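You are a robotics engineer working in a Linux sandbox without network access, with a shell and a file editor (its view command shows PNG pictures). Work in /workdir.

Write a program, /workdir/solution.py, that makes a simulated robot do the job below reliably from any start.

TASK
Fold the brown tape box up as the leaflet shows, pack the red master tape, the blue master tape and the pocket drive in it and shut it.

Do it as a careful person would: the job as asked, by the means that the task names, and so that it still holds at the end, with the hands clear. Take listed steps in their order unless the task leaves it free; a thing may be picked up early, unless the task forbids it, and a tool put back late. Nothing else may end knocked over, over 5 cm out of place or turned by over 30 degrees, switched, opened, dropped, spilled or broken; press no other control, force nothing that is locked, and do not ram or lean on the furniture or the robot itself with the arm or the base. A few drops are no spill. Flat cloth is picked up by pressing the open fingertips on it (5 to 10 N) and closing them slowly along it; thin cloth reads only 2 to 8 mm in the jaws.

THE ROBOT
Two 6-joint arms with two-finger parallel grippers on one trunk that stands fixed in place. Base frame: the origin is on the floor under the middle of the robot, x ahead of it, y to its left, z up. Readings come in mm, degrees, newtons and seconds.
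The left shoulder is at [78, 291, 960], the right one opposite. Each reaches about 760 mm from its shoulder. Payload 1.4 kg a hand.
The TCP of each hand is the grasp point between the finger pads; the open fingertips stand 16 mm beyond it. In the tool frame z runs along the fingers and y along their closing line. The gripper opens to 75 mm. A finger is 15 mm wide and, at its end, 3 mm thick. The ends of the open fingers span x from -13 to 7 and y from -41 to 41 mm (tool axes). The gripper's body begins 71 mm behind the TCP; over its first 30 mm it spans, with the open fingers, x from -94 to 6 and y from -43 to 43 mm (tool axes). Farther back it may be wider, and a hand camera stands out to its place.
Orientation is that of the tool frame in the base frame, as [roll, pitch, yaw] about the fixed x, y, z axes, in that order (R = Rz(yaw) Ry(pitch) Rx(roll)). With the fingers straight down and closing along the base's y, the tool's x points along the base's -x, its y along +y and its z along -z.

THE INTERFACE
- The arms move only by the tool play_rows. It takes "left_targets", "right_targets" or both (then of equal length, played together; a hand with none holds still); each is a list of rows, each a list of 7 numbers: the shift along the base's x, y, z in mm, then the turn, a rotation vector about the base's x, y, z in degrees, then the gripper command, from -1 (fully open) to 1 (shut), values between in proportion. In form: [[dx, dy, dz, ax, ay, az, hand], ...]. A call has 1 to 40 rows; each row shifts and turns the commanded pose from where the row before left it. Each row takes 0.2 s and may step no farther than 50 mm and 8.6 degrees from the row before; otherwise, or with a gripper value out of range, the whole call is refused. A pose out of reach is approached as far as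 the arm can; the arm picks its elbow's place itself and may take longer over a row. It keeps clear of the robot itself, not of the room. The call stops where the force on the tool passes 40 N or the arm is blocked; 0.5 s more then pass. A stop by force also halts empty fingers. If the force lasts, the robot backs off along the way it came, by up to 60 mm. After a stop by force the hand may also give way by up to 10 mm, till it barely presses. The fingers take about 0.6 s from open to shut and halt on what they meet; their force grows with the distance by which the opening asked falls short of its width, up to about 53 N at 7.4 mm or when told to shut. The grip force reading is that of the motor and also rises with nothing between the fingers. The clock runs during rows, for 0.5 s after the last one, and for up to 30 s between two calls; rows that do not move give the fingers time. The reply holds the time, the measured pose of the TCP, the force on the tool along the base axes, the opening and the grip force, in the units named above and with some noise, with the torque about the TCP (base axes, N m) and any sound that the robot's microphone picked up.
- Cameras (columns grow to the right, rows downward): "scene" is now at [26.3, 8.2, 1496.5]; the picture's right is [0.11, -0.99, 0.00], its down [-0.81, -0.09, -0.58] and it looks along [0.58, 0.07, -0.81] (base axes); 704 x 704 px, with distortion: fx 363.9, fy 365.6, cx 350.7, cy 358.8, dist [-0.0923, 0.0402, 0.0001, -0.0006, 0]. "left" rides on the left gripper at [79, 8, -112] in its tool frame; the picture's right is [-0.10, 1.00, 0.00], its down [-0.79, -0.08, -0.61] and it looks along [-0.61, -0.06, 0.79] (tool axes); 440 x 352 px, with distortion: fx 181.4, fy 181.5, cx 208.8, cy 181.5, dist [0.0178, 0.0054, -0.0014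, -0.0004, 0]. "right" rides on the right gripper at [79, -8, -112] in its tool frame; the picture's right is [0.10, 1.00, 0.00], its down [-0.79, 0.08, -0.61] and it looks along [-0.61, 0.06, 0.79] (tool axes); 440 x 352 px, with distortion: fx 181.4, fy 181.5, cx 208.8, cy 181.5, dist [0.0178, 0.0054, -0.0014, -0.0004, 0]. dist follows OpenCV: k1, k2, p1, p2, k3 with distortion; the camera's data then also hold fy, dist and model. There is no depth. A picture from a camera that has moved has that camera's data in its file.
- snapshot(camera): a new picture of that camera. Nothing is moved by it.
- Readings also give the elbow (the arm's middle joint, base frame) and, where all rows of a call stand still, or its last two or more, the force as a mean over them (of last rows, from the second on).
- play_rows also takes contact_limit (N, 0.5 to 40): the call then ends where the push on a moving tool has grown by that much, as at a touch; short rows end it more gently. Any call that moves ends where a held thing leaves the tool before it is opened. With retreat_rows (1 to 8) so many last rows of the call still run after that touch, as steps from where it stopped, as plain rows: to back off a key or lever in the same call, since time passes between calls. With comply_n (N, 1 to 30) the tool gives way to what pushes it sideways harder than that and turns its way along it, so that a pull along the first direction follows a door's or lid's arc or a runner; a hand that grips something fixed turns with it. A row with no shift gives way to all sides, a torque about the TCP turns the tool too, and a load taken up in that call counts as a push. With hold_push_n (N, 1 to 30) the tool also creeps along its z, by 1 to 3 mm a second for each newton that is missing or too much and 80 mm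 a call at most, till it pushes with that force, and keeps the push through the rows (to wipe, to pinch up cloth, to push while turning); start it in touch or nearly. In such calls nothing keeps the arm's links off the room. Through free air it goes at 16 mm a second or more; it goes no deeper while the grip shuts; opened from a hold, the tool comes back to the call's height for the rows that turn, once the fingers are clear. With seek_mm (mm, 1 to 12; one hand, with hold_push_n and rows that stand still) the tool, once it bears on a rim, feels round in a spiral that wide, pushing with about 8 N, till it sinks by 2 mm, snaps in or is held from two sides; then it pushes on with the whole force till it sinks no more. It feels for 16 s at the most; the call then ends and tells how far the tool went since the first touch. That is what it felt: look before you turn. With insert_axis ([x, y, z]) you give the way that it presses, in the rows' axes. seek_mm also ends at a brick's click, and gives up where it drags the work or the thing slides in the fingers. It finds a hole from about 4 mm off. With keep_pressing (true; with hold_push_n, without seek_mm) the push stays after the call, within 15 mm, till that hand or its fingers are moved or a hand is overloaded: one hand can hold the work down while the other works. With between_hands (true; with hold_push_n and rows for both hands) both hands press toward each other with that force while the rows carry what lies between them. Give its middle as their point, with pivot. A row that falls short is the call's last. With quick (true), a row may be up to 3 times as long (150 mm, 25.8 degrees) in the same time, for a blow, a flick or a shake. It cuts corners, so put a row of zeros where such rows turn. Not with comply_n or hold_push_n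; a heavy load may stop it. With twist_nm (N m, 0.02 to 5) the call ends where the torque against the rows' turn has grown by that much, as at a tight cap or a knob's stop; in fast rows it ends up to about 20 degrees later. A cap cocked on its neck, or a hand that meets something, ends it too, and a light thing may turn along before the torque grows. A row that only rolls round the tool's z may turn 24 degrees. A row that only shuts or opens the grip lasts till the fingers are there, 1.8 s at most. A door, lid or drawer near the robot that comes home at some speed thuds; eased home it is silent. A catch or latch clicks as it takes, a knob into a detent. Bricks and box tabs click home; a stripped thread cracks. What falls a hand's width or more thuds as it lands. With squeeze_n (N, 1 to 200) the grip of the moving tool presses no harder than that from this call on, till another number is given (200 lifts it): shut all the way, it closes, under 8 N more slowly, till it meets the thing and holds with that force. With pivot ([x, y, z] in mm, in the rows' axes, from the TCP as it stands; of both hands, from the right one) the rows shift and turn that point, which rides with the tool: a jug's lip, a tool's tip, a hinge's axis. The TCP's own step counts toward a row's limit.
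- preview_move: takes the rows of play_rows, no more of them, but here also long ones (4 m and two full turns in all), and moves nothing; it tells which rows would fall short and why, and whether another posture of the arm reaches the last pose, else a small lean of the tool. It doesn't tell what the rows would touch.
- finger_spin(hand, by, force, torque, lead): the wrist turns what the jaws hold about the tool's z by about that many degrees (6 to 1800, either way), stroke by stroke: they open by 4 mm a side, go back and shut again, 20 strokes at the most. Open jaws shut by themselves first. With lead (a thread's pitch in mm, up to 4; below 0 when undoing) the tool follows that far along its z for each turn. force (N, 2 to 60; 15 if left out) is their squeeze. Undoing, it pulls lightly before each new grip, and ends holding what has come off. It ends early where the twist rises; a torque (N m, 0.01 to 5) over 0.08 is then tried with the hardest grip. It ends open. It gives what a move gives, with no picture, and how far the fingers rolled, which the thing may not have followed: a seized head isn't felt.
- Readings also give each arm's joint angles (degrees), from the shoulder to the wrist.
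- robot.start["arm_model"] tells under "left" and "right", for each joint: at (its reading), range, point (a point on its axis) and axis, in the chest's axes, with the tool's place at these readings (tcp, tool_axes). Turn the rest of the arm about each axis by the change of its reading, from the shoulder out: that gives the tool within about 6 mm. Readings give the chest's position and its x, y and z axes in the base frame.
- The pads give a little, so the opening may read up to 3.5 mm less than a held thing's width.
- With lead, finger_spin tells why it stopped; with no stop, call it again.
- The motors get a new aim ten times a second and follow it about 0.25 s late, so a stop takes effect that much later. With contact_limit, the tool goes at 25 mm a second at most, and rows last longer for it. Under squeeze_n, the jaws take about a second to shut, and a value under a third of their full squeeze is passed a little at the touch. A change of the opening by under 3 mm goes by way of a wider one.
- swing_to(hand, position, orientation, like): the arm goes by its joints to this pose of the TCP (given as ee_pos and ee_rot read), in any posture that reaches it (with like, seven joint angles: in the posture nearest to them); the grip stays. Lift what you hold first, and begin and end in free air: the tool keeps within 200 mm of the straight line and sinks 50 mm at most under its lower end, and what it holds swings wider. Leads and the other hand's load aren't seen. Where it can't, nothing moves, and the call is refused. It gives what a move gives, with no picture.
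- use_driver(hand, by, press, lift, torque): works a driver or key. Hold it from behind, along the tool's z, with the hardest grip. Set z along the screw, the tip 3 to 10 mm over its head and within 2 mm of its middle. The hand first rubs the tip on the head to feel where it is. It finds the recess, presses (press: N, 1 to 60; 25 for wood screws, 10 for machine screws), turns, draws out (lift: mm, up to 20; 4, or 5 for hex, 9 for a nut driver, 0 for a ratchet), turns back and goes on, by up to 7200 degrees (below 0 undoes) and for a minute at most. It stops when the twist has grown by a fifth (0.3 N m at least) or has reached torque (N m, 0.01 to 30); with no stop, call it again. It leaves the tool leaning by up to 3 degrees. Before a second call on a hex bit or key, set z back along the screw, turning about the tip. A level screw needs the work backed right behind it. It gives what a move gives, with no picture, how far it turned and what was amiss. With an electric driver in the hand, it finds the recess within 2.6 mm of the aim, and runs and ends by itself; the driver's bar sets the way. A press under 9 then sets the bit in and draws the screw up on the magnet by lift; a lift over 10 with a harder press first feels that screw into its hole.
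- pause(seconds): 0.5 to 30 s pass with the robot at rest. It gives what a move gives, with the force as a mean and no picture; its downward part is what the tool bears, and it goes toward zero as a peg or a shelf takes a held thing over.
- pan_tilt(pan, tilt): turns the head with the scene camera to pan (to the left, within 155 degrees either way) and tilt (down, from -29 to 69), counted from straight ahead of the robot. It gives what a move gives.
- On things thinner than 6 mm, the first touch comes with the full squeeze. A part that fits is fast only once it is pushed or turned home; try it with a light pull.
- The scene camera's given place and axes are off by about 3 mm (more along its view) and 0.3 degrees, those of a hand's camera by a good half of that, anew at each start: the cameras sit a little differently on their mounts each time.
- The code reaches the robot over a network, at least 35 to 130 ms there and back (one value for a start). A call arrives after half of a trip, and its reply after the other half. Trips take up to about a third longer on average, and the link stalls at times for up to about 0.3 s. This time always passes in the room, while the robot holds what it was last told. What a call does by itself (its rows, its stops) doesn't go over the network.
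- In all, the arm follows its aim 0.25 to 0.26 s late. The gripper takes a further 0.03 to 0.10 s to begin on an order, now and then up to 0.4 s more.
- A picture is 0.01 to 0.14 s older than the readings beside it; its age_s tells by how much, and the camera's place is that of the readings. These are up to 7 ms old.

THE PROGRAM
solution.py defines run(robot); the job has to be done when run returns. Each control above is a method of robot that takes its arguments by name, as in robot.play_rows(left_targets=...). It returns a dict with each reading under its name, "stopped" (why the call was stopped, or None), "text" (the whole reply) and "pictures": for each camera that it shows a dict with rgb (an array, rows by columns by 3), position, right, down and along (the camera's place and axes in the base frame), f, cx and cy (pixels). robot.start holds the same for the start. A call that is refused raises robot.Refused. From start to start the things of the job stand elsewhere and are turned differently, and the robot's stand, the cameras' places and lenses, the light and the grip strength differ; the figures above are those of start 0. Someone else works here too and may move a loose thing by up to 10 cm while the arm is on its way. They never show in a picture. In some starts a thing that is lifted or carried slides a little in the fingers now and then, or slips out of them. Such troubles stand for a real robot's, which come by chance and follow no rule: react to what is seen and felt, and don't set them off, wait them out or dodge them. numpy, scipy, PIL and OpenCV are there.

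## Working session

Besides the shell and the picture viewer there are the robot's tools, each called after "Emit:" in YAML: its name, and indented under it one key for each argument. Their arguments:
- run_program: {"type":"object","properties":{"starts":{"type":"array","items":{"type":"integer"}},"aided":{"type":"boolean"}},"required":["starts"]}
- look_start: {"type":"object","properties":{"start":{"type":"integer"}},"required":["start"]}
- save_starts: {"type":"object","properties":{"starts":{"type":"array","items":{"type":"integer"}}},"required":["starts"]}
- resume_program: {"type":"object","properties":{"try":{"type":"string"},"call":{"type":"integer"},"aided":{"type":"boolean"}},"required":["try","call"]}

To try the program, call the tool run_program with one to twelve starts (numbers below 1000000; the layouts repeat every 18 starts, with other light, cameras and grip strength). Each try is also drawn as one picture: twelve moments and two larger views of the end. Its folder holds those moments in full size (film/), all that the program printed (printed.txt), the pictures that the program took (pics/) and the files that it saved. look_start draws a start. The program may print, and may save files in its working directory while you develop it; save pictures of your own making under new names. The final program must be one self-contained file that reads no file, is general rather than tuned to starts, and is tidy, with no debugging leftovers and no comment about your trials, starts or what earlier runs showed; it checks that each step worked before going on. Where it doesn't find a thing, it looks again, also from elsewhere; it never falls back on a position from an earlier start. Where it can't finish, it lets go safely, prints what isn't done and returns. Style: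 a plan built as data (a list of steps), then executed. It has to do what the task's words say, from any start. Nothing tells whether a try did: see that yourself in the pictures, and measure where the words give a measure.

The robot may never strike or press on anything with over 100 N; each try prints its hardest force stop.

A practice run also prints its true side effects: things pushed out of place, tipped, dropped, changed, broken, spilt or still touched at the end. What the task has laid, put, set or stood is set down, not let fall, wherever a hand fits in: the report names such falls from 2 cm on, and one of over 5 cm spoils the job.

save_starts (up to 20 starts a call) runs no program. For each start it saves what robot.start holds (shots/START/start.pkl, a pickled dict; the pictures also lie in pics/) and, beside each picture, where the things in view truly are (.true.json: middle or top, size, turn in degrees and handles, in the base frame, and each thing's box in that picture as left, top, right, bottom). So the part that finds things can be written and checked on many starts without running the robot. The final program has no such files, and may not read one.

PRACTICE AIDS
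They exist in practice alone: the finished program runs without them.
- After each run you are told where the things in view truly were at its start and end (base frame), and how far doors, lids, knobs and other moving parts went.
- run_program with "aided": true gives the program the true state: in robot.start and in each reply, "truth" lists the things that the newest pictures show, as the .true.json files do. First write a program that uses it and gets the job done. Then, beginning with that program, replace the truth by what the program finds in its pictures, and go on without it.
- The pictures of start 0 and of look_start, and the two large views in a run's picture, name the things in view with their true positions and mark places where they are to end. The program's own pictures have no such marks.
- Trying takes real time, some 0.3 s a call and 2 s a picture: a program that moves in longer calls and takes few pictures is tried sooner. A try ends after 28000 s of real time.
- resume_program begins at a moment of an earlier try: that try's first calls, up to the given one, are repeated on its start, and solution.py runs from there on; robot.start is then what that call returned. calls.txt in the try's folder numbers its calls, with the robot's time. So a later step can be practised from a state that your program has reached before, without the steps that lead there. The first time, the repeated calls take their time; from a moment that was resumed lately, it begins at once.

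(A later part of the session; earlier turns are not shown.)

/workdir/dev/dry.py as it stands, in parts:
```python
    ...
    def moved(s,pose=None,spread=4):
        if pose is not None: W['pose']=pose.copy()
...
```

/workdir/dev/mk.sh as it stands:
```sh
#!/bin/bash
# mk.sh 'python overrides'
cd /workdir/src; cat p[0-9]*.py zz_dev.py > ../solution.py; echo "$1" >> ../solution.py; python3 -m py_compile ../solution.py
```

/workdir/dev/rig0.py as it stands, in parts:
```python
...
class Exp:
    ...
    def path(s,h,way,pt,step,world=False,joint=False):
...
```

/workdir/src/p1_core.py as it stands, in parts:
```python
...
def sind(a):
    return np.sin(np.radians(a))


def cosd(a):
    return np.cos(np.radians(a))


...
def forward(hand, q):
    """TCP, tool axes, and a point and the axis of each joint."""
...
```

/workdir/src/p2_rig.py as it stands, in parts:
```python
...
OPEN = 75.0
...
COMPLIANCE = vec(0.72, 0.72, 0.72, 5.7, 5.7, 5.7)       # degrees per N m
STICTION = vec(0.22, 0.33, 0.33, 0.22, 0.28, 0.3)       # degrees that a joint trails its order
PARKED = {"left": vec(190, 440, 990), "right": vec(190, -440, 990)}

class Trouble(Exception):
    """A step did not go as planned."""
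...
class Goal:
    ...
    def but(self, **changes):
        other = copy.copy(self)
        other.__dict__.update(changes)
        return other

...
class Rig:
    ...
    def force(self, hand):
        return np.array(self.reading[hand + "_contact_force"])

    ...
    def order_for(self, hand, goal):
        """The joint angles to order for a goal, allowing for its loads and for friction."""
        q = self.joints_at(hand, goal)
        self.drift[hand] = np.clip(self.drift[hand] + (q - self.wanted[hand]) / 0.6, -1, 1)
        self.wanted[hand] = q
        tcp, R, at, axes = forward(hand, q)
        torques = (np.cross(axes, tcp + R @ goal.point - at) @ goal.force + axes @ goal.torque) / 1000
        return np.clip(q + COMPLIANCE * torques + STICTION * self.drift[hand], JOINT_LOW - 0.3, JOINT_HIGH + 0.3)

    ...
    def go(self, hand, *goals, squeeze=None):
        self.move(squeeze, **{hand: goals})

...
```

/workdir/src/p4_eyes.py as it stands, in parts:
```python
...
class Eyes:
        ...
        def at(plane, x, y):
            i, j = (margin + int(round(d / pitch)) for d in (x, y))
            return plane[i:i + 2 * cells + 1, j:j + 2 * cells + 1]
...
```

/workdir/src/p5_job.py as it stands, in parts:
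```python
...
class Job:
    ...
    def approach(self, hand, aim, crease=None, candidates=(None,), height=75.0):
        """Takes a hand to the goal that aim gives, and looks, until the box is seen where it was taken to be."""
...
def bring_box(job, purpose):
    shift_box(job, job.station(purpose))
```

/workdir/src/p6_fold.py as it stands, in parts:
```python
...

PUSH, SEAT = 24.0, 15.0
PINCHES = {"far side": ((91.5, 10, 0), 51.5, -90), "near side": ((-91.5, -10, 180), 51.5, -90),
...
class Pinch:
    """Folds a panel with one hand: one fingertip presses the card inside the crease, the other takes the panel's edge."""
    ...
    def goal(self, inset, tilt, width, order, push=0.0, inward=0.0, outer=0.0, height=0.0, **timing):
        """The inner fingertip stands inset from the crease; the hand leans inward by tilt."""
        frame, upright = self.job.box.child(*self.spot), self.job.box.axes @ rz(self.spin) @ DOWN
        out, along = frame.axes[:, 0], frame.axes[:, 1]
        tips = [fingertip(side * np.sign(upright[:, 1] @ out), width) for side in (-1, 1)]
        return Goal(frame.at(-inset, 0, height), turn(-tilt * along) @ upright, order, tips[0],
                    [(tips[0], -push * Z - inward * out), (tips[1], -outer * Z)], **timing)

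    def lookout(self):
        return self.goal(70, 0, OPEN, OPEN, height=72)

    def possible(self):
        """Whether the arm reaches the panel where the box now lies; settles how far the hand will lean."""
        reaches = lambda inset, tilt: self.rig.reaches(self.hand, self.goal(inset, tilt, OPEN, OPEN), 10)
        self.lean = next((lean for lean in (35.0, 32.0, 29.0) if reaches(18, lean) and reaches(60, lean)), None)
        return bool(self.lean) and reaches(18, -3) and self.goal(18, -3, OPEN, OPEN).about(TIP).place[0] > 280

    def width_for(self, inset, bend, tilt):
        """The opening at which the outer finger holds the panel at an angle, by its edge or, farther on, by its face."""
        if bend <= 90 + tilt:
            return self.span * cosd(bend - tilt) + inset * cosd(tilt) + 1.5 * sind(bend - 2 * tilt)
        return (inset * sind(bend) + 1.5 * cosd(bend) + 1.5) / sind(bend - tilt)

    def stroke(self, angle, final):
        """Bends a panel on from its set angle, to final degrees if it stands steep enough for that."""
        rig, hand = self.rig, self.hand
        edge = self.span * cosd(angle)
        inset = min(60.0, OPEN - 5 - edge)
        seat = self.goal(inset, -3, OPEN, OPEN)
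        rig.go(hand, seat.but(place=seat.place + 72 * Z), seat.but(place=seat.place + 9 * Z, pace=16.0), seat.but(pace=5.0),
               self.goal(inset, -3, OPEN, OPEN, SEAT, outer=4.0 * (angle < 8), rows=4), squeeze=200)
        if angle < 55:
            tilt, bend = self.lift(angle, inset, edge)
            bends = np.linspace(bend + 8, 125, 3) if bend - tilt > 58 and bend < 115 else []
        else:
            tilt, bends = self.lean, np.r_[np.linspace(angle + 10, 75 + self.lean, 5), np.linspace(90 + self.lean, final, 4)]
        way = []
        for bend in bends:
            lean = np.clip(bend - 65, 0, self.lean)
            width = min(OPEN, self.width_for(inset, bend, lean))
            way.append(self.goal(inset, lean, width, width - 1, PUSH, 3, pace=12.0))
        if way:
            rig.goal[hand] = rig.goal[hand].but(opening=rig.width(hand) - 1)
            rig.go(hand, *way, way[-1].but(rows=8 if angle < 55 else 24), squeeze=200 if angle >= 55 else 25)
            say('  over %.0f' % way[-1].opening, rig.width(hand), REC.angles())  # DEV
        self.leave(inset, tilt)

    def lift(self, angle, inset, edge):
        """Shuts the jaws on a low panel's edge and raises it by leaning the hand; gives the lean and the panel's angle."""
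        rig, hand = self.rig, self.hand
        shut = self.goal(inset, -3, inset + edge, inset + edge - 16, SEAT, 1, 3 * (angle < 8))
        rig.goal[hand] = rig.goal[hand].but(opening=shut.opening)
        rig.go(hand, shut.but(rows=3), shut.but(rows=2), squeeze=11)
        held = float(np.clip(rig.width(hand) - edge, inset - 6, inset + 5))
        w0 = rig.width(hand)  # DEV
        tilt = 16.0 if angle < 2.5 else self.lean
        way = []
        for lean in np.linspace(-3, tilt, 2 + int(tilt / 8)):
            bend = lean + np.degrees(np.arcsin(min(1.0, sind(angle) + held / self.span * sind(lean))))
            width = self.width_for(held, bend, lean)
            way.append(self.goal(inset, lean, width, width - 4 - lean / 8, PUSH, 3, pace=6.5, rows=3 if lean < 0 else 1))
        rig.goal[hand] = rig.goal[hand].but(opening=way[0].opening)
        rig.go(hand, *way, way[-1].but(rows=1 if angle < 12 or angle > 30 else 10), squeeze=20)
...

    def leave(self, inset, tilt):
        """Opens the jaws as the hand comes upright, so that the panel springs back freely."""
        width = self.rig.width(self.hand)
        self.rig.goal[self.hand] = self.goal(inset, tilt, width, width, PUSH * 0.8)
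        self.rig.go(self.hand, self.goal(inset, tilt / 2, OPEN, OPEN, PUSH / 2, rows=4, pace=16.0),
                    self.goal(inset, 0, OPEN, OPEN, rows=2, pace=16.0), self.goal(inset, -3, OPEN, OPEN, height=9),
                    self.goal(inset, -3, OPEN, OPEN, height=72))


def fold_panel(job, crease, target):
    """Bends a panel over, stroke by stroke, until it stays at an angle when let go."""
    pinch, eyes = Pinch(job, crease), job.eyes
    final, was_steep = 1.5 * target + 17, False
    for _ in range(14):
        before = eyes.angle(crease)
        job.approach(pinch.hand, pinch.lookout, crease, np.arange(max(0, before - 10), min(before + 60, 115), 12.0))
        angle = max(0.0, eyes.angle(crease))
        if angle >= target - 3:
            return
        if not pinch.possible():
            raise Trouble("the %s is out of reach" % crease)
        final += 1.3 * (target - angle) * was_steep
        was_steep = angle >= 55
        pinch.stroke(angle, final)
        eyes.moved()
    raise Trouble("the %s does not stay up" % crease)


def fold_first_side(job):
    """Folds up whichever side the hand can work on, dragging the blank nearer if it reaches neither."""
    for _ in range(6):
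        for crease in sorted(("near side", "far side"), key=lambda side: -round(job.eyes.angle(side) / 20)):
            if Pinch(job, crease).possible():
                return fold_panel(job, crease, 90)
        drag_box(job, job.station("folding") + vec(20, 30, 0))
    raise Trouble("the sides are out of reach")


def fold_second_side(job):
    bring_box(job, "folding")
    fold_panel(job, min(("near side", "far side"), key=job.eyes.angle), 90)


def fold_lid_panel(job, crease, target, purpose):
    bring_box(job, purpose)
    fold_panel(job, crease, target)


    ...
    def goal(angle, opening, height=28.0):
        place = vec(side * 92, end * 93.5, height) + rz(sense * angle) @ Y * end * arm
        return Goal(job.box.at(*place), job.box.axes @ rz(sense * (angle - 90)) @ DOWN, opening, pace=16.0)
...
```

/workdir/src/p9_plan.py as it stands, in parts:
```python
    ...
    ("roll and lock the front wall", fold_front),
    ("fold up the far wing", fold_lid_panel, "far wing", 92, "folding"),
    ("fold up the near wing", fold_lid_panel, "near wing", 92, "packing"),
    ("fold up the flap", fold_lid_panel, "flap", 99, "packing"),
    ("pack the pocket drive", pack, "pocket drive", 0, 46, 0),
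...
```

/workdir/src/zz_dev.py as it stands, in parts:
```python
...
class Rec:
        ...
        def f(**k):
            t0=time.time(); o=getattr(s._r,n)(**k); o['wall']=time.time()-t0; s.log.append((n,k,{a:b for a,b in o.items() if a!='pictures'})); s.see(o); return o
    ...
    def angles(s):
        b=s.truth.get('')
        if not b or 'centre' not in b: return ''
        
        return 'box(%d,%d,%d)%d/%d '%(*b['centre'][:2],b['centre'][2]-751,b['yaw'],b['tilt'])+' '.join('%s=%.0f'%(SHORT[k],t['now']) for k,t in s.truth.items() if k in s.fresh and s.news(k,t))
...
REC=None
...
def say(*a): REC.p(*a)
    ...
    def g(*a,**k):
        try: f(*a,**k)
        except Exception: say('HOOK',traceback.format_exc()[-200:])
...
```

```bash
cd /workdir && python3 - <<'E'
import re
s=open('src/p6_fold.py').read()
a=s.index('    def stroke(self, angle, final):'); b=s.index('    def leave(self, inset, tilt):')
s=s[:a]+'''    def stroke(self, angle, final):
        """Bends a panel on from its set angle, to final degrees if it stands steep enough; gives the angle aimed at."""
        rig, hand = self.rig, self.hand
        inset = min(60.0, OPEN - 5 - self.span * cosd(angle))
        seat = self.goal(inset, -3, OPEN, OPEN)
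        rig.go(hand, seat.but(place=seat.place + 72 * Z), seat.but(place=seat.place + 9 * Z, pace=16.0), seat.but(pace=5.0),
               self.goal(inset, -3, OPEN, OPEN, SEAT, outer=4.0 * (angle < 8), rows=3), squeeze=SQUEEZE)
        if angle < 55:
            tilt, bend = self.lift(angle, inset)
            bends = np.linspace(bend + 5, min(final, 132), 3) if bend - tilt > 58 else []
        else:
            tilt, bends = self.lean, np.r_[np.linspace(angle + 10, 75 + self.lean, 5), np.linspace(90 + self.lean, final, 4)]
        way = []
        for bend in bends:
            lean = np.clip(bend - 65, 0, self.lean)
            width = min(rig.width(hand), self.width_for(inset, bend, lean))
            way.append(self.goal(inset, lean, width, width - 1, PUSH, 3, pace=12.0))
        if way:
            rig.goal[hand] = rig.goal[hand].but(opening=rig.width(hand) - 1)
            rig.go(hand, *way, way[-1].but(rows=10 if angle < 55 else 24), squeeze=25)
            say('  over %.0f' % way[-1].opening, rig.width(hand), REC.angles())  # DEV
        self.leave(inset, tilt)
        return bend

    def lift(self, angle, inset):
        """Squeezes a low panel's edge lightly and raises it by leaning the hand; gives the lean and the panel's angle."""
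        rig, hand = self.rig, self.hand
        tilt, way = FIRST if angle < 2.5 else self.lean, []
        for lean in np.linspace(-3, tilt, 2 + int(tilt / 8)):
            bend = lean + np.degrees(np.arcsin(min(0.96, sind(angle) + inset / self.span * sind(lean))))
            width = self.width_for(inset, bend, lean)
            way.append(self.goal(inset, lean, width, max(22, width - 20), PUSH, INWARD, 3.0 * (angle < 8 and lean < 0),
                                 pace=PACE, rows=4 if lean < 0 else 1))
        rig.goal[hand] = rig.goal[hand].but(opening=way[0].opening)
        rig.go(hand, *way, way[-1].but(rows=2 if angle < 12 else 8))
        say('  lift from %.0f: want %.0f w %.1f (%.1f) F' % (angle, bend, rig.width(hand), width), np.round(rig.force(hand)).astype(int), REC.angles())  # DEV
        return tilt, bend

'''+s[b:]
s=s.replace('PUSH, SEAT = 24.0, 15.0','PUSH, SEAT, INWARD, SQUEEZE, PACE, FIRST = 19.0, 14.0, 4.0, 8.0, 10.0, 22.0')
s=s.replace('return self.goal(70, 0, OPEN, OPEN, height=72)','return self.goal(15, 0, OPEN, OPEN, height=72)')
s=s.replace('''self.goal(inset, -3, OPEN, OPEN, height=72))


def fold_panel''','''self.goal(inset, -3, OPEN, OPEN, height=72), squeeze=200)


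def fold_panel''')
a=s.index('def fold_panel('); b=s.index('def fold_first_side')
s=s[:a]+'''def fold_panel(job, crease, target, final):
    """Bends a panel over, stroke by stroke and in the end to final degrees, until it stays at an angle when let go."""
    pinch, eyes = Pinch(job, crease), job.eyes
    bend, full_strokes = 0.0, 0
    for _ in range(14):
        before = max(0.0, eyes.angle(crease))
        job.approach(pinch.hand, pinch.lookout, crease, np.arange(before, max(before, 0.72 * bend - 8) + 6, 9.0))
        angle = max(0.0, eyes.angle(crease))
        if angle >= target - 4 * max(0, full_strokes - 1):
            return
        if not pinch.possible():
            raise Trouble("the %s is out of reach" % crease)
        bend = pinch.stroke(angle, final + 3 * min(2, full_strokes))
        full_strokes += angle >= 55
        eyes.moved()
    raise Trouble("the %s does not stay up" % crease)


'''+s[b:]
s=s.replace('return fold_panel(job, crease, 90)','return fold_panel(job, crease, 80, 142)').replace('key=job.eyes.angle), 90)','key=job.eyes.angle), 80, 142)')
s=s.replace('''def fold_lid_panel(job, crease, target, purpose):
    bring_box(job, purpose)
    fold_panel(job, crease, target)''','''def fold_lid_panel(job, crease, target, final, purpose):
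    bring_box(job, purpose)
    fold_panel(job, crease, target, final)''')
open('src/p6_fold.py','w').write(s)
s=open('src/p9_plan.py').read()
s=s.replace('"far wing", 92,','"far wing", 90, 154,').replace('"near wing", 92,','"near wing", 90, 154,').replace('"flap", 99,','"flap", 96, 160,')
open('src/p9_plan.py','w').write(s)
s=open('src/p2_rig.py').read()
s=s.replace('''        return np.clip(q + COMPLIANCE * torques + STICTION''','''        beyond = np.linalg.norm(forward(hand, q + COMPLIANCE * torques)[0] - tcp)
        return np.clip(q + COMPLIANCE * torques * min(1.0, FARTHEST / (beyond + 1e-9)) + STICTION''')
s=s.replace('PARKED =','FARTHEST = 118.0                                        # mm that an order may lie beyond the hand\nPARKED =',1)
open('src/p2_rig.py','w').write(s)
E
cat dev/dry.py | head -70; grep -n "getcwd" src/zz_dev.py
```

```text
import pickle,json,os,sys,types,numpy as np
os.makedirs('/tmp/dry',exist_ok=True);os.chdir('/tmp/dry')
EDGE={9:150,**{s:200 for s in(1,2,8,11,12,14)},4:250,16:250,6:350,17:350}
def one(S):
    M=types.ModuleType('sol');G=M.__dict__
    exec(compile(open('/workdir/solution.py').read(),'solution.py','exec'),G);vec=G['vec']
    T=json.load(open(f'/workdir/shots/{S}/pics/000_scene.true.json'))['things']
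    b=[t for t in T if t['name']=='brown tape box'][0];its=sorted([t for t in T if 'box' not in t['name']],key=lambda t:'drive' not in t['name'])
    W=dict(pose=vec(*b['centre'][:2],b['yaw']),items={n:vec(*t['centre'][:2],t['yaw']) for n,t in zip(G['ITEMS'],its)},held=None,ang={});notes=[]
    for n in G['ITEMS']: W['items'].setdefault(n,vec(500,-200,0))
    class Mock:
        class Refused(Exception):pass
        def __init__(s):
            s.start=pickle.load(open(f'/workdir/shots/{S}/start.pkl','rb'))
            s.P={h:list(G['forward'](h,np.array(s.start[h+'_joint angles'])[[0,1,3,4,5,6]])[:2]) for h in('left','right')};s.o=dict(s.start,stopped=None,text='')
        def play_rows(s,**k):
            o=dict(s.o)
            for h in('left','right'):
                rows=k.get(h+'_targets') or []
                for r in rows:
                    assert len(rows)<=40 and np.linalg.norm(r[:3])<=50 and np.linalg.norm(r[3:6])<=8.6 and abs(r[6])<=1,r
                    s.P[h]=[s.P[h][0]+r[:3],G['turn'](r[3:6])@s.P[h][1]];q,e=G['inverse'](h,*s.P[h])
                    o[h+'_joint angles']=[*q[:2],0,*q[2:]];o[h+'_grip_width']=37.5*(1-r[6])+16*(k.get('squeeze_n')==11)
                    if h=='right' and r[6]==1 and W['held']: o[h+'_grip_width']=G['ITEMS'][W['held']][1]
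            o['time']+=.2*max(len(k.get(h+'_targets') or []) for h in('left','right'))+.6;s.o=o;return dict(o)
        def pause(s,seconds):s.o['time']+=seconds;return dict(s.o)
        def pan_tilt(s,**k):return dict(s.o)
        def snapshot(s,camera):return dict(pictures={camera:s.start['pictures'][camera]},time=s.o['time'])
    E=G['Eyes']
    def fit(s,v,crease=None,c=None,**k):
        s.state[:3]=W['pose']
        if crease: s.folded(crease,W['ang'].get(crease,s.angle(crease)))
        return True
    E.fit=E.locate=fit;E.take=lambda s,c:types.SimpleNamespace(camera=c);E.desk_edge=lambda s,v:EDGE.get(S,300)
    om=E.moved
    def moved(s,pose=None,spread=4):
        if pose is not None: W['pose']=pose.copy()
    E.moved=moved
    E.match=lambda s,v,names,*a,**k:{n:(.6,W['items'][n]) for n in names}
    def refine(s,v,n,*a,**k):
        if v.camera=='right': W['held']=n
        return .6,W['items'][n].copy()
    E.refine=refine
    def wrapf(name,after,holder=None):
        f=getattr(holder,name) if holder else G[name]
        def g(*a,**k): r=f(*a,**k);after(*a,**k);return r
        setattr(holder,name,g) if holder else G.__setitem__(name,g)
    def slid(rig,hand,goal,shift,*a):
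        if hand=='left': W['pose'][:2]+=.7*shift[:2];notes.append('dragbox')
        else: W['items'][W['held']][:2]+=shift[:2];notes.append('drag')
        W['held']=None
    def put(job,n,goal,*a): W['items'][n]=vec(*goal.place[:2],0);W['held']=None;notes.append('put')
    def stroked(p,a,f):
        c=[n for n,v in G['PINCHES'].items() if v[0]==p.spot][0];W['ang'][c]=5 if a<2 else 22 if a<15 else 40 if a<30 else 65 if a<55 else 98
        if a<2 and 'side' in c: notes.append(c)
    wrapf('slide',slid);wrapf('set_down',put);wrapf('stroke',stroked,G['Pinch'])
    o_at=G['Rig'].order_for;seen={}
    def order_for(self,hand,goal):
        r=o_at(self,hand,goal);q=self.wanted[hand];p,R=G['true_pose'](hand,q,self.errors[hand]);e=np.linalg.norm(G['turn_of'](R@goal.axes.T));d=np.linalg.norm(p+R@goal.point-goal.place)
        if (e>3 or d>2) and goal.place[2]<815:
            f=sys._getframe();st=[]
            while f: st.append(f.f_code.co_name);f=f.f_back
            key=[n for n in st if n not in('order_for','move','go','travel','approach','follow','g','<genexpr>')][0]+':'+hand[0];seen[key]=np.maximum(seen.get(key,0),(round(e),round(d)))
        return r
    G['Rig'].order_for=order_for;G['DRY']=True;G['print']=lambda *a,**k:print(*a,**k) if 'file' in k else None
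    G['check']=G['check_item']=lambda *a,**k:None
    if os.path.exists('/workdir/dev/dry_more.py'): exec(open('/workdir/dev/dry_more.py').read(),dict(G=G,W=W,E=E))
    G['run'](Mock());t=open('log.txt').read()
    print(S,t[t.index('Traceback'):] if 'Traceback' in t else t.splitlines()[-1].split('sim')[1][:4],*notes,{k:v.tolist() for k,v in seen.items()},*{l.split(' ',1)[1] for l in t.splitlines() if 'TROUBLE' in l})
for S in map(int,sys.argv[1:]) if sys.argv[1:] else range(18): one(S)
33:try: RUN=int(os.path.basename(os.getcwd())[:3])
```

```bash
cd /workdir && python3 - <<'E'
s=open('src/zz_dev.py').read()
s=s.replace("try: RUN=int(os.path.basename(os.getcwd())[:3])\nexcept ValueError: RUN=0","try: RUN=int(os.path.basename(os.getcwd())[:3]);START=int(os.getcwd().split('start')[-1])\nexcept ValueError: RUN=START=0")
open('src/zz_dev.py','w').write(s)
s=open('dev/dry.py').read()
s=s.replace("def g(*a,**k): r=f(*a,**k);after(*a,**k);return r","def g(*a,**k): r=f(*a,**k);after(*a,**k);return r").replace("+16*(k.get('squeeze_n')==11)","")
open('dev/dry.py','w').write(s)
E
dev/mk.sh 'OVERRIDE=True;STOP=6;SQUEEZE={14:6.5,12:8.0,16:10.0}.get(START,8.0)' && python3 dev/dry.py 14 12 16
```

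```text
14  312 put far side near side {}
12  293 far side near side {}
16  331 put put near side far side {}
```

Emit:
run_program:
  starts: [14,12,16]
  aided: true

```text
start 14: the program ran to its end; ended at 590 s after 292 calls; force stops 0; side effects: none; picture: runs/043_start14/film.png
truly, at the start (base frame, mm): brown tape box middle [331.0, 69.0, 751.0], turned 7.0 degrees; master tape middle [359.0, -167.0, 760.0], turned -66.0 degrees; brown tape box inside top [331.0, 70.0, 753.0], turned 7.0 degrees; master tape middle [283.0, -289.0, 758.0], turned 136.0 degrees; pocket drive middle [508.0, -250.0, 760.0], turned 91.0 degrees; brown tape box left side middle [215.0, 54.0, 751.0], turned to -0.0 degrees (shut 90.0, open 0.0); brown tape box front wall middle [347.0, -53.0, 751.0], turned to -0.0 degrees (shut 90.0, open 0.0); brown tape box left front ear middle [231.0, -68.0, 751.0], turned to -0.0 degrees (shut 90.0, open 0.0); brown tape box back wall middle [316.0, 190.0, 751.0], turned to 0.0 degrees (shut 90.0, open 0.0); brown tape box left back ear middle [200.0, 175.0, 751.0], turned to 0.0 degrees (shut 90.0, open 0.0); brown tape box wall top middle [350.0, -81.0, 751.0], turned to -0.0 degrees (shut 90.0, open 0.0); brown tape box right side middle [448.0, 83.0, 751.0], turned to -0.0 degrees (shut 90.0, open 0.0); brown tape box inner wall middle [354.0, -110.0, 751.0], turned to 0.0 degrees (shut 90.0, open 0.0); brown tape box right front ear middle [463.0, -38.0, 751.0], turned to -0.0 degrees (shut 90.0, open 0.0); brown tape box right back ear middle [432.0, 204.0, 751.0], turned to 0.0 degrees (shut 90.0, open 0.0); brown tape box lid middle [302.0, 306.0, 751.0], turned to 0.0 degrees (shut 90.0, open 0.0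)
truly, at the end (base frame, mm): brown tape box middle [380.0, 67.0, 751.0], turned 13.0 degrees; master tape middle [401.0, -225.0, 758.0], turned 0.0 degrees; brown tape box inside top [380.0, 68.0, 753.0], turned 13.0 degrees; master tape middle [283.0, -289.0, 758.0], turned 136.0 degrees; pocket drive middle [508.0, -250.0, 760.0], turned 91.0 degrees; brown tape box right side middle [494.0, 93.0, 752.0], turned to 0.1 degrees (shut 90.0, open 0.0); brown tape box right front ear middle [521.0, -27.0, 752.0], turned to 0.8 degrees (shut 90.0, open 0.0); brown tape box right back ear middle [467.0, 211.0, 752.0], turned to 0.5 degrees (shut 90.0, open 0.0); brown tape box front wall middle [407.0, -53.0, 752.0], turned to 0.1 degrees (shut 90.0, open 0.0); brown tape box back wall middle [353.0, 186.0, 752.0], turned to 0.0 degrees (shut 90.0, open 0.0); brown tape box wall top middle [413.0, -81.0, 752.0], turned to -0.0 degrees (shut 90.0, open 0.0); brown tape box inner wall middle [420.0, -108.0, 752.0], turned to -0.0 degrees (shut 90.0, open 0.0); brown tape box left side middle [266.0, 41.0, 752.0], turned to 0.2 degrees (shut 90.0, open 0.0); brown tape box right lid wing middle [431.0, 327.0, 752.0], turned to 0.1 degrees (shut 90.0, open 0.0); leaflet middle [668.0, 325.0, 883.0], turned -90.0 degrees; brown tape box left front ear middle [293.0, -79.0, 752.0], turned to 0.2 degrees (shut 90.0, open 0.0)
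truly, parts that move: brown tape box left side turns from 90 (shut) to 0 (open) degrees: -0 at the start, -0 to 0.2 on the way, 0.2 at the end; brown tape box front wall turns from 90 (shut) to 0 (open) degrees: -0 at the start, -0 to 0.2 on the way, 0.1 at the end; brown tape box left front ear turns from 90 (shut) to 0 (open) degrees: -0 at the start, -0 to 0.3 on the way, 0.2 at the end; brown tape box back wall turns from 90 (shut) to 0 (open) degrees: 0 at the start, 0 to 0.1 on the way, 0 at the end; brown tape box left back ear turns from 90 (shut) to 0 (open) degrees: 0 at the start, 0 to 0.2 on the way, 0.1 at the end; brown tape box wall top turns from 90 (shut) to 0 (open) degrees: -0 at the start, -0.1 to -0 on the way, -0 at the end; brown tape box right side turns from 90 (shut) to 0 (open) degrees: -0 at the start, -0.2 to 1.1 on the way, 0.1 at the end; brown tape box inner wall turns from 90 (shut) to 0 (open) degrees: 0 at the start, 0 to 0 on the way, -0 at the end
trouble: the far side does not stay up
trouble: the far side does not stay up
trouble: the far side does not stay up
Not done: fold up one side; fold up the other side; fold in the ears; roll and lock the front wall (the far side does not stay up).

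start 12: the program ran to its end; ended at 153 s after 73 calls; force stops 1, the hardest at 40 N; side effects: none; picture: runs/043_start12/film.png
truly, at the start (base frame, mm): brown tape box middle [363.0, 146.0, 751.0], turned -14.0 degrees; master tape middle [302.0, -277.0, 758.0], turned 100.0 degrees; brown tape box inside top [363.0, 148.0, 753.0], turned -14.0 degrees; master tape middle [303.0, -181.0, 758.0], turned 171.0 degrees; pocket drive middle [416.0, -202.0, 758.0], turned 146.0 degrees; brown tape box left front ear middle [220.0, 55.0, 751.0], turned to -0.0 degrees (shut 90.0, open 0.0); brown tape box wall top middle [327.0, 0.0, 751.0], turned to -0.0 degrees (shut 90.0, open 0.0); brown tape box front wall middle [334.0, 28.0, 751.0], turned to -0.0 degrees (shut 90.0, open 0.0); brown tape box inner wall middle [320.0, -28.0, 751.0], turned to 0.0 degrees (shut 90.0, open 0.0); brown tape box left side middle [249.0, 174.0, 751.0], turned to 0.0 degrees (shut 90.0, open 0.0); brown tape box right front ear middle [448.0, 0.0, 751.0], turned to -0.0 degrees (shut 90.0, open 0.0); brown tape box right side middle [477.0, 119.0, 751.0], turned to 0.0 degrees (shut 90.0, open 0.0); brown tape box left back ear middle [278.0, 292.0, 751.0], turned to 0.0 degrees (shut 90.0, open 0.0); brown tape box back wall middle [391.0, 265.0, 751.0], turned to -0.0 degrees (shut 90.0, open 0.0); brown tape box right back ear middle [505.0, 237.0, 751.0], turned to 0.0 degrees (shut 90.0, open 0.0); brown tape box lid middle [419.0, 379.0, 751.0], turned to 0.0 degrees (shut 90.0, open 0.0)
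truly, at the end (base frame, mm): brown tape box middle [336.0, 155.0, 751.0], turned -16.0 degrees; master tape middle [302.0, -277.0, 758.0], turned 100.0 degrees; brown tape box inside top [336.0, 156.0, 753.0], turned -16.0 degrees; master tape middle [303.0, -181.0, 758.0], turned 171.0 degrees; pocket drive middle [416.0, -202.0, 758.0], turned 146.0 degrees; brown tape box right side middle [444.0, 123.0, 765.0], turned to 33.0 degrees (shut 90.0, open 0.0); brown tape box right back ear middle [478.0, 240.0, 766.0], turned to 0.3 degrees (shut 90.0, open 0.0); brown tape box right front ear middle [410.0, 5.0, 765.0], turned to 0.0 degrees (shut 90.0, open 0.0); brown tape box back wall middle [370.0, 272.0, 751.0], turned to 0.0 degrees (shut 90.0, open 0.0); brown tape box front wall middle [301.0, 37.0, 752.0], turned to 0.2 degrees (shut 90.0, open 0.0); brown tape box wall top middle [293.0, 9.0, 752.0], turned to -0.0 degrees (shut 90.0, open 0.0); brown tape box inner wall middle [285.0, -18.0, 752.0], turned to 0.0 degrees (shut 90.0, open 0.0); brown tape box left side middle [223.0, 187.0, 752.0], turned to 0.6 degrees (shut 90.0, open 0.0); brown tape box right lid wing middle [506.0, 358.0, 752.0], turned to 0.1 degrees (shut 90.0, open 0.0); brown tape box left back ear middle [257.0, 304.0, 752.0], turned to 0.0 degrees (shut 90.0, open 0.0); brown tape box left front ear middle [189.0, 70.0, 752.0], turned to 0.3 degrees (shut 90.0, open 0.0)
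truly, parts that move: brown tape box left front ear turns from 90 (shut) to 0 (open) degrees: -0 at the start, -0 to 0.3 on the way, 0.3 at the end; brown tape box wall top turns from 90 (shut) to 0 (open) degrees: -0 at the start, -0 to -0 on the way, -0 at the end; brown tape box front wall turns from 90 (shut) to 0 (open) degrees: -0 at the start, -0 to 0.2 on the way, 0.2 at the end; brown tape box inner wall turns from 90 (shut) to 0 (open) degrees: 0 at the start, 0 to 0 on the way, 0 at the end; brown tape box left side turns from 90 (shut) to 0 (open) degrees: 0 at the start, 0 to 0.6 on the way, 0.6 at the end; brown tape box right front ear turns from 90 (shut) to 0 (open) degrees: -0 at the start, -0 to -0 on the way, 0 at the end; brown tape box right side turns from 90 (shut) to 0 (open) degrees: 0 at the start, 0 to 65.6 on the way, 33 at the end; brown tape box left back ear turns from 90 (shut) to 0 (open) degrees: 0 at the start, 0 to 0 on the way, 0 at the end
trouble: a move was stopped: stopped in row 11 (left hand): the force on the tool passed its limit at 40 N (the readings are from after the stop); the commanded pose is now the measured one
trouble: a move was stopped: stopped in row 22 (left hand): the arm was blocked (hand on something outside); the commanded pose is now the measured one
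trouble: a move was stopped: stopped in row 22 (left hand): the arm was blocked (hand on something outside); the commanded pose is now the measured one
Not done: fold up one side; fold up the other side; fold in the ears; roll and lock the front wall (a move was stopped: stopped in row 22 (left hand): the arm was blocked (hand on something outside); the commanded pose is now the measured one).

start 16: the program ran to its end; ended at 576 s after 286 calls; force stops 1, the hardest at 40 N; side effects: none; picture: runs/043_start16/film.png
truly, at the start (base frame, mm): brown tape box middle [425.0, 139.0, 751.0], turned 21.0 degrees; master tape middle [351.0, -312.0, 758.0], turned -113.0 degrees; brown tape box inside top [424.0, 140.0, 753.0], turned 21.0 degrees; master tape middle [351.0, -173.0, 758.0], turned 123.0 degrees; pocket drive middle [569.0, -156.0, 758.0], turned -60.0 degrees; brown tape box left side middle [316.0, 96.0, 751.0], turned to 0.0 degrees (shut 90.0, open 0.0); brown tape box left back ear middle [272.0, 209.0, 751.0], turned to 0.0 degrees (shut 90.0, open 0.0); brown tape box left front ear middle [361.0, -18.0, 751.0], turned to -0.0 degrees (shut 90.0, open 0.0); brown tape box back wall middle [380.0, 253.0, 751.0], turned to -0.0 degrees (shut 90.0, open 0.0); brown tape box front wall middle [470.0, 25.0, 751.0], turned to -0.0 degrees (shut 90.0, open 0.0); brown tape box wall top middle [480.0, -2.0, 751.0], turned to -0.0 degrees (shut 90.0, open 0.0); brown tape box inner wall middle [491.0, -28.0, 751.0], turned to 0.0 degrees (shut 90.0, open 0.0); brown tape box left lid wing middle [237.0, 326.0, 751.0], turned to 0.0 degrees (shut 90.0, open 0.0); brown tape box right side middle [534.0, 181.0, 751.0],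 turned to 0.0 degrees (shut 90.0, open 0.0); brown tape box lid middle [338.0, 362.0, 751.0], turned to 0.0 degrees (shut 90.0, open 0.0); brown tape box right back ear middle [490.0, 295.0, 751.0], turned to 0.0 degrees (shut 90.0, open 0.0)
truly, at the end (base frame, mm): brown tape box middle [390.0, 123.0, 751.0], turned 8.0 degrees; master tape middle [323.0, -326.0, 758.0], turned -109.0 degrees; brown tape box inside top [390.0, 125.0, 753.0], turned 8.0 degrees; master tape middle [392.0, -292.0, 758.0], turned 92.0 degrees; pocket drive middle [464.0, -367.0, 758.0], turned -58.0 degrees; brown tape box left lid wing middle [251.0, 349.0, 752.0], turned to 0.1 degrees (shut 90.0, open 0.0); brown tape box lid flap middle [343.0, 472.0, 752.0], turned to 0.1 degrees (shut 90.0, open 0.0); brown tape box lid middle [358.0, 360.0, 752.0], turned to -0.1 degrees (shut 90.0, open 0.0); brown tape box left back ear middle [308.0, 209.0, 783.0], turned to 83.2 degrees (shut 90.0, open 0.0); brown tape box back wall middle [374.0, 244.0, 752.0], turned to 0.1 degrees (shut 90.0, open 0.0); brown tape box right lid wing middle [464.0, 378.0, 752.0], turned to 0.2 degrees (shut 90.0, open 0.0); brown tape box right back ear middle [446.0, 228.0, 783.0], turned to 83.4 degrees (shut 90.0, open 0.0); brown tape box left side middle [294.0, 110.0, 777.0], turned to 77.0 degrees (shut 90.0, open 0.0)
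truly, parts that move: brown tape box left side turns from 90 (shut) to 0 (open) degrees: 0 at the start, 0 to 137.6 on the way, 77 at the end; brown tape box left back ear turns from 90 (shut) to 0 (open) degrees: 0 at the start, -6.1 to 147.6 on the way, 83.2 at the end; brown tape box left front ear turns from 90 (shut) to 0 (open) degrees: -0 at the start, -6.1 to 147.8 on the way, 84 at the end; brown tape box back wall turns from 90 (shut) to 0 (open) degrees: -0 at the start, -1.9 to 1.1 on the way, 0.1 at the end; brown tape box front wall turns from 90 (shut) to 0 (open) degrees: -0 at the start, -0.6 to 94.3 on the way, 31.3 at the end; brown tape box wall top turns from 90 (shut) to 0 (open) degrees: -0 at the start, -0.2 to 64.8 on the way, 35.1 at the end; brown tape box inner wall turns from 90 (shut) to 0 (open) degrees: 0 at the start, -0.1 to 111.1 on the way, 61.7 at the end; brown tape box left lid wing turns from 90 (shut) to 0 (open) degrees: 0 at the start, 0 to 0.1 on the way, 0.1 at the end
trouble: a move was stopped: stopped in row 22 (left hand): the arm was blocked (hand on something outside); the commanded pose is now the measured one
trouble: a move was stopped: stopped in row 1 (right hand): the force on the tool passed its limit at 40 N (the readings are from after the stop); the commanded pose is now the measured one
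The box is folded, packed and shut.
```

```bash
cd /workdir && grep -E "lift" runs/043_start14/log.txt | cut -c1-130 | head -4; grep -E "lift|over |TROUBLE|look" runs/043_start12/log.txt | cut -c1-130; grep -v -E "item|grasp|put r" runs/043_start16/log.txt | cut -c1-170 | sed 's/a move was stopped: stopped in//'
```

```text
#33   lift from 0: want 30 w 46.4 (67.8) F [ 2 -1 20] box(333,69,0)7/0 
#39   lift from 1: want 31 w 46.1 (67.7) F [ 2 -2 20] box(335,69,0)8/0 
#45   lift from 0: want 30 w 47.6 (67.8) F [ 3 -1 20] box(335,68,0)8/0 
#51   lift from 0: want 30 w 46.3 (67.8) F [ 3 -2 18] box(337,68,0)8/0 
#19 look l  far side -0 0.99 0.98 s1 n93 d[-0.1  4.1  0.3] 
#21   lift from 0: want 30 w 46.2 (67.8) F [ 1  0 21] box(364,146,0)-13/0 
#25 look l  far side -0 0.92 0.96 s1 n92 d[ 0.1  4.2 -0.6] 
#27   lift from 0: want 30 w 47.2 (67.8) F [ 1 -1 22] box(366,145,0)-13/0 fS=3
#31 look l  far side 2 0.98 0.94 s1 n93 d[-0.4  4.9 -0.4] 
#33   lift from 2: want 32 w 65.5 (67.6) F [ 3 -1 20] box(367,144,0)-13/0 fS=37
#37 look l  far side 12 0.99 0.93 s1 n92 d[-0.7  5.5 -0.2] 
#39   lift from 12: want 60 w 54.0 (62.4) F [ 3  0 18] box(364,145,0)-13/0 fS=47
#43 look l  far side 17 0.98 0.96 s3 n91 d[ 0.2  5.2 -0.5] 
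#47 TROUBLE a move was stopped: stopped in row 11 (left hand): the force on the tool passed its limit at 40 N (the readings are fr
#55 look l  far side 19 0.99 0.96 s1 n91 d[-0.1  3.6 -0.1] 
#59 TROUBLE a move was stopped: stopped in row 22 (left hand): the arm was blocked (hand on something outside); the commanded pose
#67 look l  far side 24 0.99 0.92 s1 n92 d[ 0.1  3.2 -0. ] 
#71 TROUBLE a move was stopped: stopped in row 22 (left hand): the arm was blocked (hand on something outside); the commanded pose
#0 ===== find the box and the things t=0 box(425,139,0)21/0 
#3 desk 252.5
#16 ===== put the things aside t=25 box(425,139,0)21/0 
#38 ===== fold up one side t=75 box(425,139,0)21/0 
#41 look l  near side -0 0.74 0.78 s1 n93 d[ 3.1 -3.2  0.3] 
#43   lift from 0: want 30 w 46.6 (67.8) F [-4  0 18] box(423,138,0)21/0 
#47 look l  near side -0 0.76 0.79 s0 n91 d[ 3.8 -2.3  0.5] 
#49   lift from 0: want 30 w 62.3 (67.8) F [-5 -2 19] box(421,137,0)21/0 nS=33
#53 look l  near side 8 0.79 0.81 s1 n92 d[ 3.7 -2.7  0.4] nS:8/11
#55   lift from 8: want 51 w 47.7 (64.4) F [-5  0 18] box(426,139,0)22/0 nS=42
#59 look l  near side 17 0.70 0.77 s1 n88 d[ 4.  -3.2  0.3] 
#61   lift from 17: want 63 w 45.2 (61.8) F [-6 -2 18] box(434,143,0)23/0 nS=55
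#65 look l  near side 27 0.67 0.77 s2 n89 d[ 0.1 -3.9  0.1] nS:36/27
#67   lift from 27: want 77 w 36.4 (57.2) F [-5  0 18] box(432,143,0)23/0 nS=96
#71 look l  near side 51 0.68 0.75 s1 n88 d[ 3.8 -3.  -0.1] 
#73   lift from 51: want 103 w 29.3 (48.2) F [-4 -1 18] box(430,142,0)23/0 nS=122
#74   over 28 28.9 box(430,142,0)23/0 
#78 look l  near side 71 0.58 0.41 s0 n139 d[ 4.1 -3.5 -0.1] 
#80   over 34 34.0 box(431,142,0)23/0 nS=138 nBE=-6 nFE=-6
#84 look l  near side 80 0.73 0.82 s3 n136 d[-3.1 -4.6  0.7] nS:88/80
#86   over 37 35.8 box(431,142,0)23/0 nS=135 nBE=-1 nFE=-1
#90 look l  near side 80 0.73 0.86 s0 n134 d[-0.8 -4.   0.6] nS:96/80
#90 ===== fold up the other side t=193 box(431,142,0)23/0 nS=80
#93 look l    0.52 0.73 s5 n92 d[ 1.6 -2.5  0.5] 
#99 look s  overview  0.93 0.92 s2 n305 d[11.2 -1.8  1.1] 
#102 look l  far side 1 0.98 0.96 s6 n84 d[10.1 -2.   0.5] 
#104   lift from 1: want 31 w 46.7 (67.7) F [ 4  2 19] box(402,131,0)7/0 fS=2
#108 look l  far side 2 0.96 0.96 s1 n86 d[ 9.2 -1.9  0.5] 
#110   lift from 2: want 32 w 56.7 (67.6) F [ 4  0 18] box(402,131,0)7/0 fS=30
#114 look l  far side 10 0.98 0.96 s2 n87 d[ 9.3 -1.2  0.6] 
#116   lift from 10: want 58 w 46.5 (62.9) F [ 4  1 16] box(396,130,0)6/0 fS=47
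#120 look l  far side 24 0.97 0.95 s3 n83 d[10.9 -1.6  0.9] fS:24/20
#124 TROUBLE  row 22 (left hand): the arm was blocked (hand on something outside); the commanded pose is now the measured one box(389,130,0)
#129 look s  overview  0.95 0.94 s3 n306 d[10.7 -2.8  1.6] 
#132 look l  far side 27 0.98 0.94 s3 n84 d[ 9.9 -3.1  1.3] 
#134   lift from 27: want 81 w 35.3 (55.9) F [ 4  0 18] box(391,130,0)6/0 fS=99
#138 look l  far side 52 0.98 0.97 s0 n84 d[ 9.8 -2.2  0.8] 
#140   lift from 52: want 109 w 27.1 (47.0) F [ 3  1 19] box(394,129,0)6/0 fS=124
#141   over 26 25.8 box(394,129,0)6/0 fS=126
#145 look l  far side 72 0.94 0.86 s9 n136 d[20.6  1.2  0.3] fS:87/72
#147   over 34 33.3 box(394,129,0)6/0 
#151 look l  far side 74 0.94 0.97 s3 n132 d[15.2  3.6 -0. ] fS:94/74
#153   over 33 32.4 box(394,129,0)6/0 fS=133
#157 look l  far side 83 0.93 0.97 s1 n134 d[11.1  1.   0.1] fS:83/78
#157 ===== fold in the ears t=346 box(394,129,0)6/0 fS=78
#167   ear -4.000196181770366 2.1 box(394,129,1)6/0 fS=90 fBE=148
#174   ear -4.000007572081495 2.1 box(392,130,2)6/1 nS=91 nBE=148 fS=78 fBE=84
#178 look l    0.96 0.96 s1 n99 d[ 9.  -1.9  0.6] 
#181   ear 14.000019842149111 1.8 box(393,130,3)6/1 nS=80 nBE=84 BW=-2 FW=2 fS=89 fFE=148
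#188   ear -3.9999830567532184 1.9 box(393,130,3)6/2 nS=89 nFE=148 fS=79 fFE=84
#190 ===== roll and lock the front wall t=442 box(393,130,1)6/0 nS=80 nFE=84 BW=-0 FW=0
#196 look l    0.94 0.91 s1 n132 d[ 9.3 -1.6  0.1] 
#197 lifted l want [-64 -96  54] is [-64 -98  53] F [ 0  1 -1] w 2.1 box(392,125,15)6/6 nS=74 nFE=89 
#199 under r want [ -10 -187    6] is [ -10 -190    5] F [ 0 -1 -1] w 0.0 box(379,136,16)12/7 nFE=84 
#203 look l FAILED   0.67 0.39 s4 n98 d[24.3 -9.6 -5.9] 
#208 lift r want [ -10 -164   62] is [ -18 -163   70] F [-5 -2 -2] w 0.0 box(378,139,0)12/0 nS=77 FW=38 WT=10 IW=9 
#209 up r want [-10 -97  94] is [-11 -88 101] F [-1 -1  1] w 61.9 box(378,139,0)12/0 nFE=89 FW=88 WT=7 IW=6 fFE=89 
#210 follow x[0. 0.] r want [-10 -79  93] is [-12 -68  96] F [-1 -3  2] w 61.8 box(378,139,0)12/0 nFE=108 FW=94 WT=15 IW=13 fFE=110 
#211 follow x[-0.8 -0.5] r want [-10 -67  86] is [-10 -58  85] F [-1 -2  4] w 61.9 box(378,139,0)12/0 nFE=110 WT=32 
#212 follow x[-1.4 -0.6] r want [-10 -58  74] is [ -8 -57  71] F [-4 -1  5] w 62.2 box(378,139,0)12/0 nFE=108 WT=50 fFE=107 
#213 follow x[-1.5 -0.5] r want [-10 -53  63] is [ -8 -55  67] F [-1  1  6] w 62.2 box(378,139,0)12/0 nS=80 nFE=110 WT=56 IW=15 fS=80 fFE=110 
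#214 follow x[-1.4 -1.4] r want [-10 -52  51] is [ -9 -52  62] F [-5 -2 11] w 61.9 box(378,139,0)12/0 WT=55 IW=24 
#215 follow x[-1.5 -3.4] r want [-10 -52  51] is [ -8 -52  60] F [-2 -1 11] w 61.9 box(378,139,0)12/0 WT=51 IW=32 
#216 follow x[-1.5 -5.3] r want [-10 -52  51] is [ -9 -53  57] F [-3 -1 12] w 61.9 box(378,139,0)12/0 nS=82 WT=47 IW=42 fS=82 
#218 follow x[0. 0.] r want [ -10 -102   39] is [ -14 -105   48] F [ 2 -1 15] w 49.2 box(378,139,0)12/0 nS=84 FW=92 WT=50 IW=44 fS=84 
#219 follow x[ 0.  -1.8] r want [ -10 -102   39] is [  -7 -100   54] F [ 1 -2 17] w 49.2 box(378,139,0)12/0 IW=46 
#220 follow x[ 0.  -4.6] r want [ -10 -102   39] is [  0 -96  60] F [-1 -5 20] w 49.1 box(378,139,0)12/0 IW=49 
#221 follow x[ 0. -8.] r want [ -10 -102   32] is [ -8 -98  51] F [-3 -4 22] w 44.8 box(378,139,0)12/0 WT=47 IW=53 
#222 follow x[ 0. -8.] r want [ -10 -102   32] is [ -9 -98  49] F [-2 -3 22] w 44.9 box(378,139,0)12/0 nS=86 nFE=108 IW=55 fS=86 
#223 follow x[ 0. -8.] r want [ -10 -102   32] is [ -8 -99  48] F [-1 -4 21] w 44.9 box(378,139,0)12/0 IW=57 fFE=108 
#224 follow x[ 0. -8.] r want [ -10 -102   25] is [ -8 -94  46] F [-2 -3 22] w 39.7 box(378,139,0)12/0 WT=45 IW=62 
#225 follow x[ 0. -8.] r want [ -10 -102   25] is [ -8 -94  45] F [-2 -3 23] w 39.7 box(378,139,0)12/0 nS=88 nFE=106 IW=64 fS=88 
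#226 follow x[ 0. -8.] r want [ -10 -102   25] is [ -8 -95  44] F [-1 -2 20] w 39.7 box(378,139,0)12/0 IW=67 fFE=106 
#229 TROUBLE  row 1 (right hand): the force on the tool passed its limit at 40 N (the readings are from after the stop); the commande box(37
#234 look s  overview  0.72 0.85 s1 n285 d[11.9 -1.   1.2] 
#237 look l    0.88 0.92 s3 n90 d[11.6 -0.9  1. ] FW:5/52 WT:0/31 IW:0/48
#243 look s  overview  0.93 0.98 s0 n333 d[11.  -3.   1.7] 
#246 look r    0.81 0.98 s2 n227 d[10.4 -2.5  1.3] 
#249 look l    0.67 0.94 s4 n113 d[12.2 -1.6  1.7] FW:50/40
#250 lifted l want [-64 -96  54] is [-63 -96  53] F [ 1 -1  0] w 1.8 box(389,123,13)7/4 nS=72 nFE=88 FW=41 WT=27 IW=43 
#252 under r want [ -10 -187    6] is [ -13 -184    9] F [-3 -1  0] w 0.0 box(389,124,13)7/4  
#256 look l    0.53 0.83 s6 n83 d[3.5 0.9 0.2] FW:9/40
#258 lift r want [ -10 -164   62] is [  -9 -151   78] F [0 1 0] w 0.0 box(390,123,0)8/0 nS=75 nFE=84 
#259 up r want [-10 -97  94] is [-11 -84 104] F [0 0 1] w 61.7 box(390,123,0)8/0  
#260 follow x[0. 0.] r want [-10 -79  93] is [-12 -61 100] F [-1 -1  0] w 61.5 box(390,123,0)8/0 FW=55 WT=33 IW=51 
#261 follow x[-1.3 -1.2] r want [-10 -79  93] is [-11 -63  96] F [1 1 1] w 61.5 box(390,123,0)8/0 FW=50 WT=35 IW=56 
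#262 follow x[-2.4 -1.8] r want [-10 -79  93] is [-10 -68  92] F [2 0 2] w 61.5 box(390,123,0)8/0 FW=48 
#263 follow x[-3.2 -1.8] r want [-10 -67  86] is [-10 -79  67] F [ 1 -1  2] w 61.6 box(390,123,0)8/0 FW=28 WT=38 IW=61 
#264 follow x[-2.2  0.6] r want [-10 -67  86] is [-10 -74  72] F [ 2 -1  3] w 61.6 box(390,123,0)8/0 FW=34 WT=40 
#265 follow x[-1.7  2.5] r want [-10 -67  86] is [-10 -68  78] F [-3 -2  0] w 61.6 box(390,123,0)8/0 FW=41 
#266 follow x[-1.6  3.6] r want [-10 -58  74] is [-10 -68  69] F [-4 -2  2] w 61.6 box(390,123,0)8/0 FW=39 IW=60 
#267 follow x[-0.8  4.3] r want [-10 -53  63] is [-10 -66  63] F [-3 -3  2] w 61.6 box(390,123,0)8/0 IW=62 
#268 follow x[0.1 4.3] r want [-10 -52  51] is [-10 -63  56] F [-3 -4  3] w 61.7 box(390,123,0)8/0 WT=45 IW=68 
#269 follow x[0.9 3.5] r want [-10 -52  51] is [-10 -61  56] F [ 1 -2  5] w 61.7 box(390,123,0)8/0  
#270 follow x[1.6 2.7] r want [-10 -52  51] is [-10 -61  55] F [-3 -4  6] w 62.1 box(390,123,0)8/0  
#272 follow x[0. 0.] r want [ -10 -101   39] is [ -10 -137   23] F [-1 -5  4] w 49.3 box(390,123,0)8/0 nS=77 FW=5 WT=57 IW=86 
#273 follow x[0.  1.9] r want [ -10 -101   39] is [  -9 -137   25] F [-1 -4  3] w 49.3 box(390,123,0)8/0 FW=7 
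#274 follow x[0.  3.7] r want [ -10 -101   39] is [  -9 -136   28] F [ 5 -2  3] w 49.3 box(390,123,0)8/0 FW=10 IW=83 
#275 follow x[0. 5.] r want [ -10 -101   32] is [ -10 -136   26] F [ 3 -4  4] w 45.5 box(390,123,0)8/0 IW=85 
#276 follow x[0.  5.6] r want [ -10 -101   25] is [ -10 -133   26] F [ 2 -3  3] w 40.4 box(390,123,0)8/0 WT=61 IW=87 
#277 follow x[0.  5.3] r want [ -10 -100   19] is [ -11 -130   25] F [ 1 -3  3] w 32.9 box(390,123,0)8/0 nFE=86 WT=63 IW=89 fFE=86 
#278 follow x[0.  4.2] r want [ -10 -100   15] is [ -11 -122   24] F [ 1 -1  4] w 22.7 box(390,123,0)8/0 nFE=87 IW=95 fFE=87 
#279 follow x[0.  2.8] r want [ -10 -100   15] is [ -11 -122   23] F [-2 -3  4] w 22.7 box(390,123,0)8/0 WT=64 IW=98 
#280 follow x[0.  1.4] r want [ -10 -100   15] is [ -11 -120   20] F [-4 -5  4] w 22.7 box(390,123,0)8/0 IW=103 
#281 shut r want [ -10 -100   14] is [ -10 -108   17] F [0 1 2] w 0.0 box(390,123,0)8/0 nFE=89 FW=17 IW=111 fFE=89 
#282 off r want [-10 -95  84] is [ -6 -96  88] F [4 2 0] w 25.7 box(390,123,0)8/0 nFE=84 FW=31 WT=35 IW=62 fS=77 fFE=84 
#286 look s  overview  0.68 0.84 s5 n369 d[ 15.6 -50.5  -0.2] 
#286 END box(390,123,0)8/0 
#286 wall 682 sim 575.6
```

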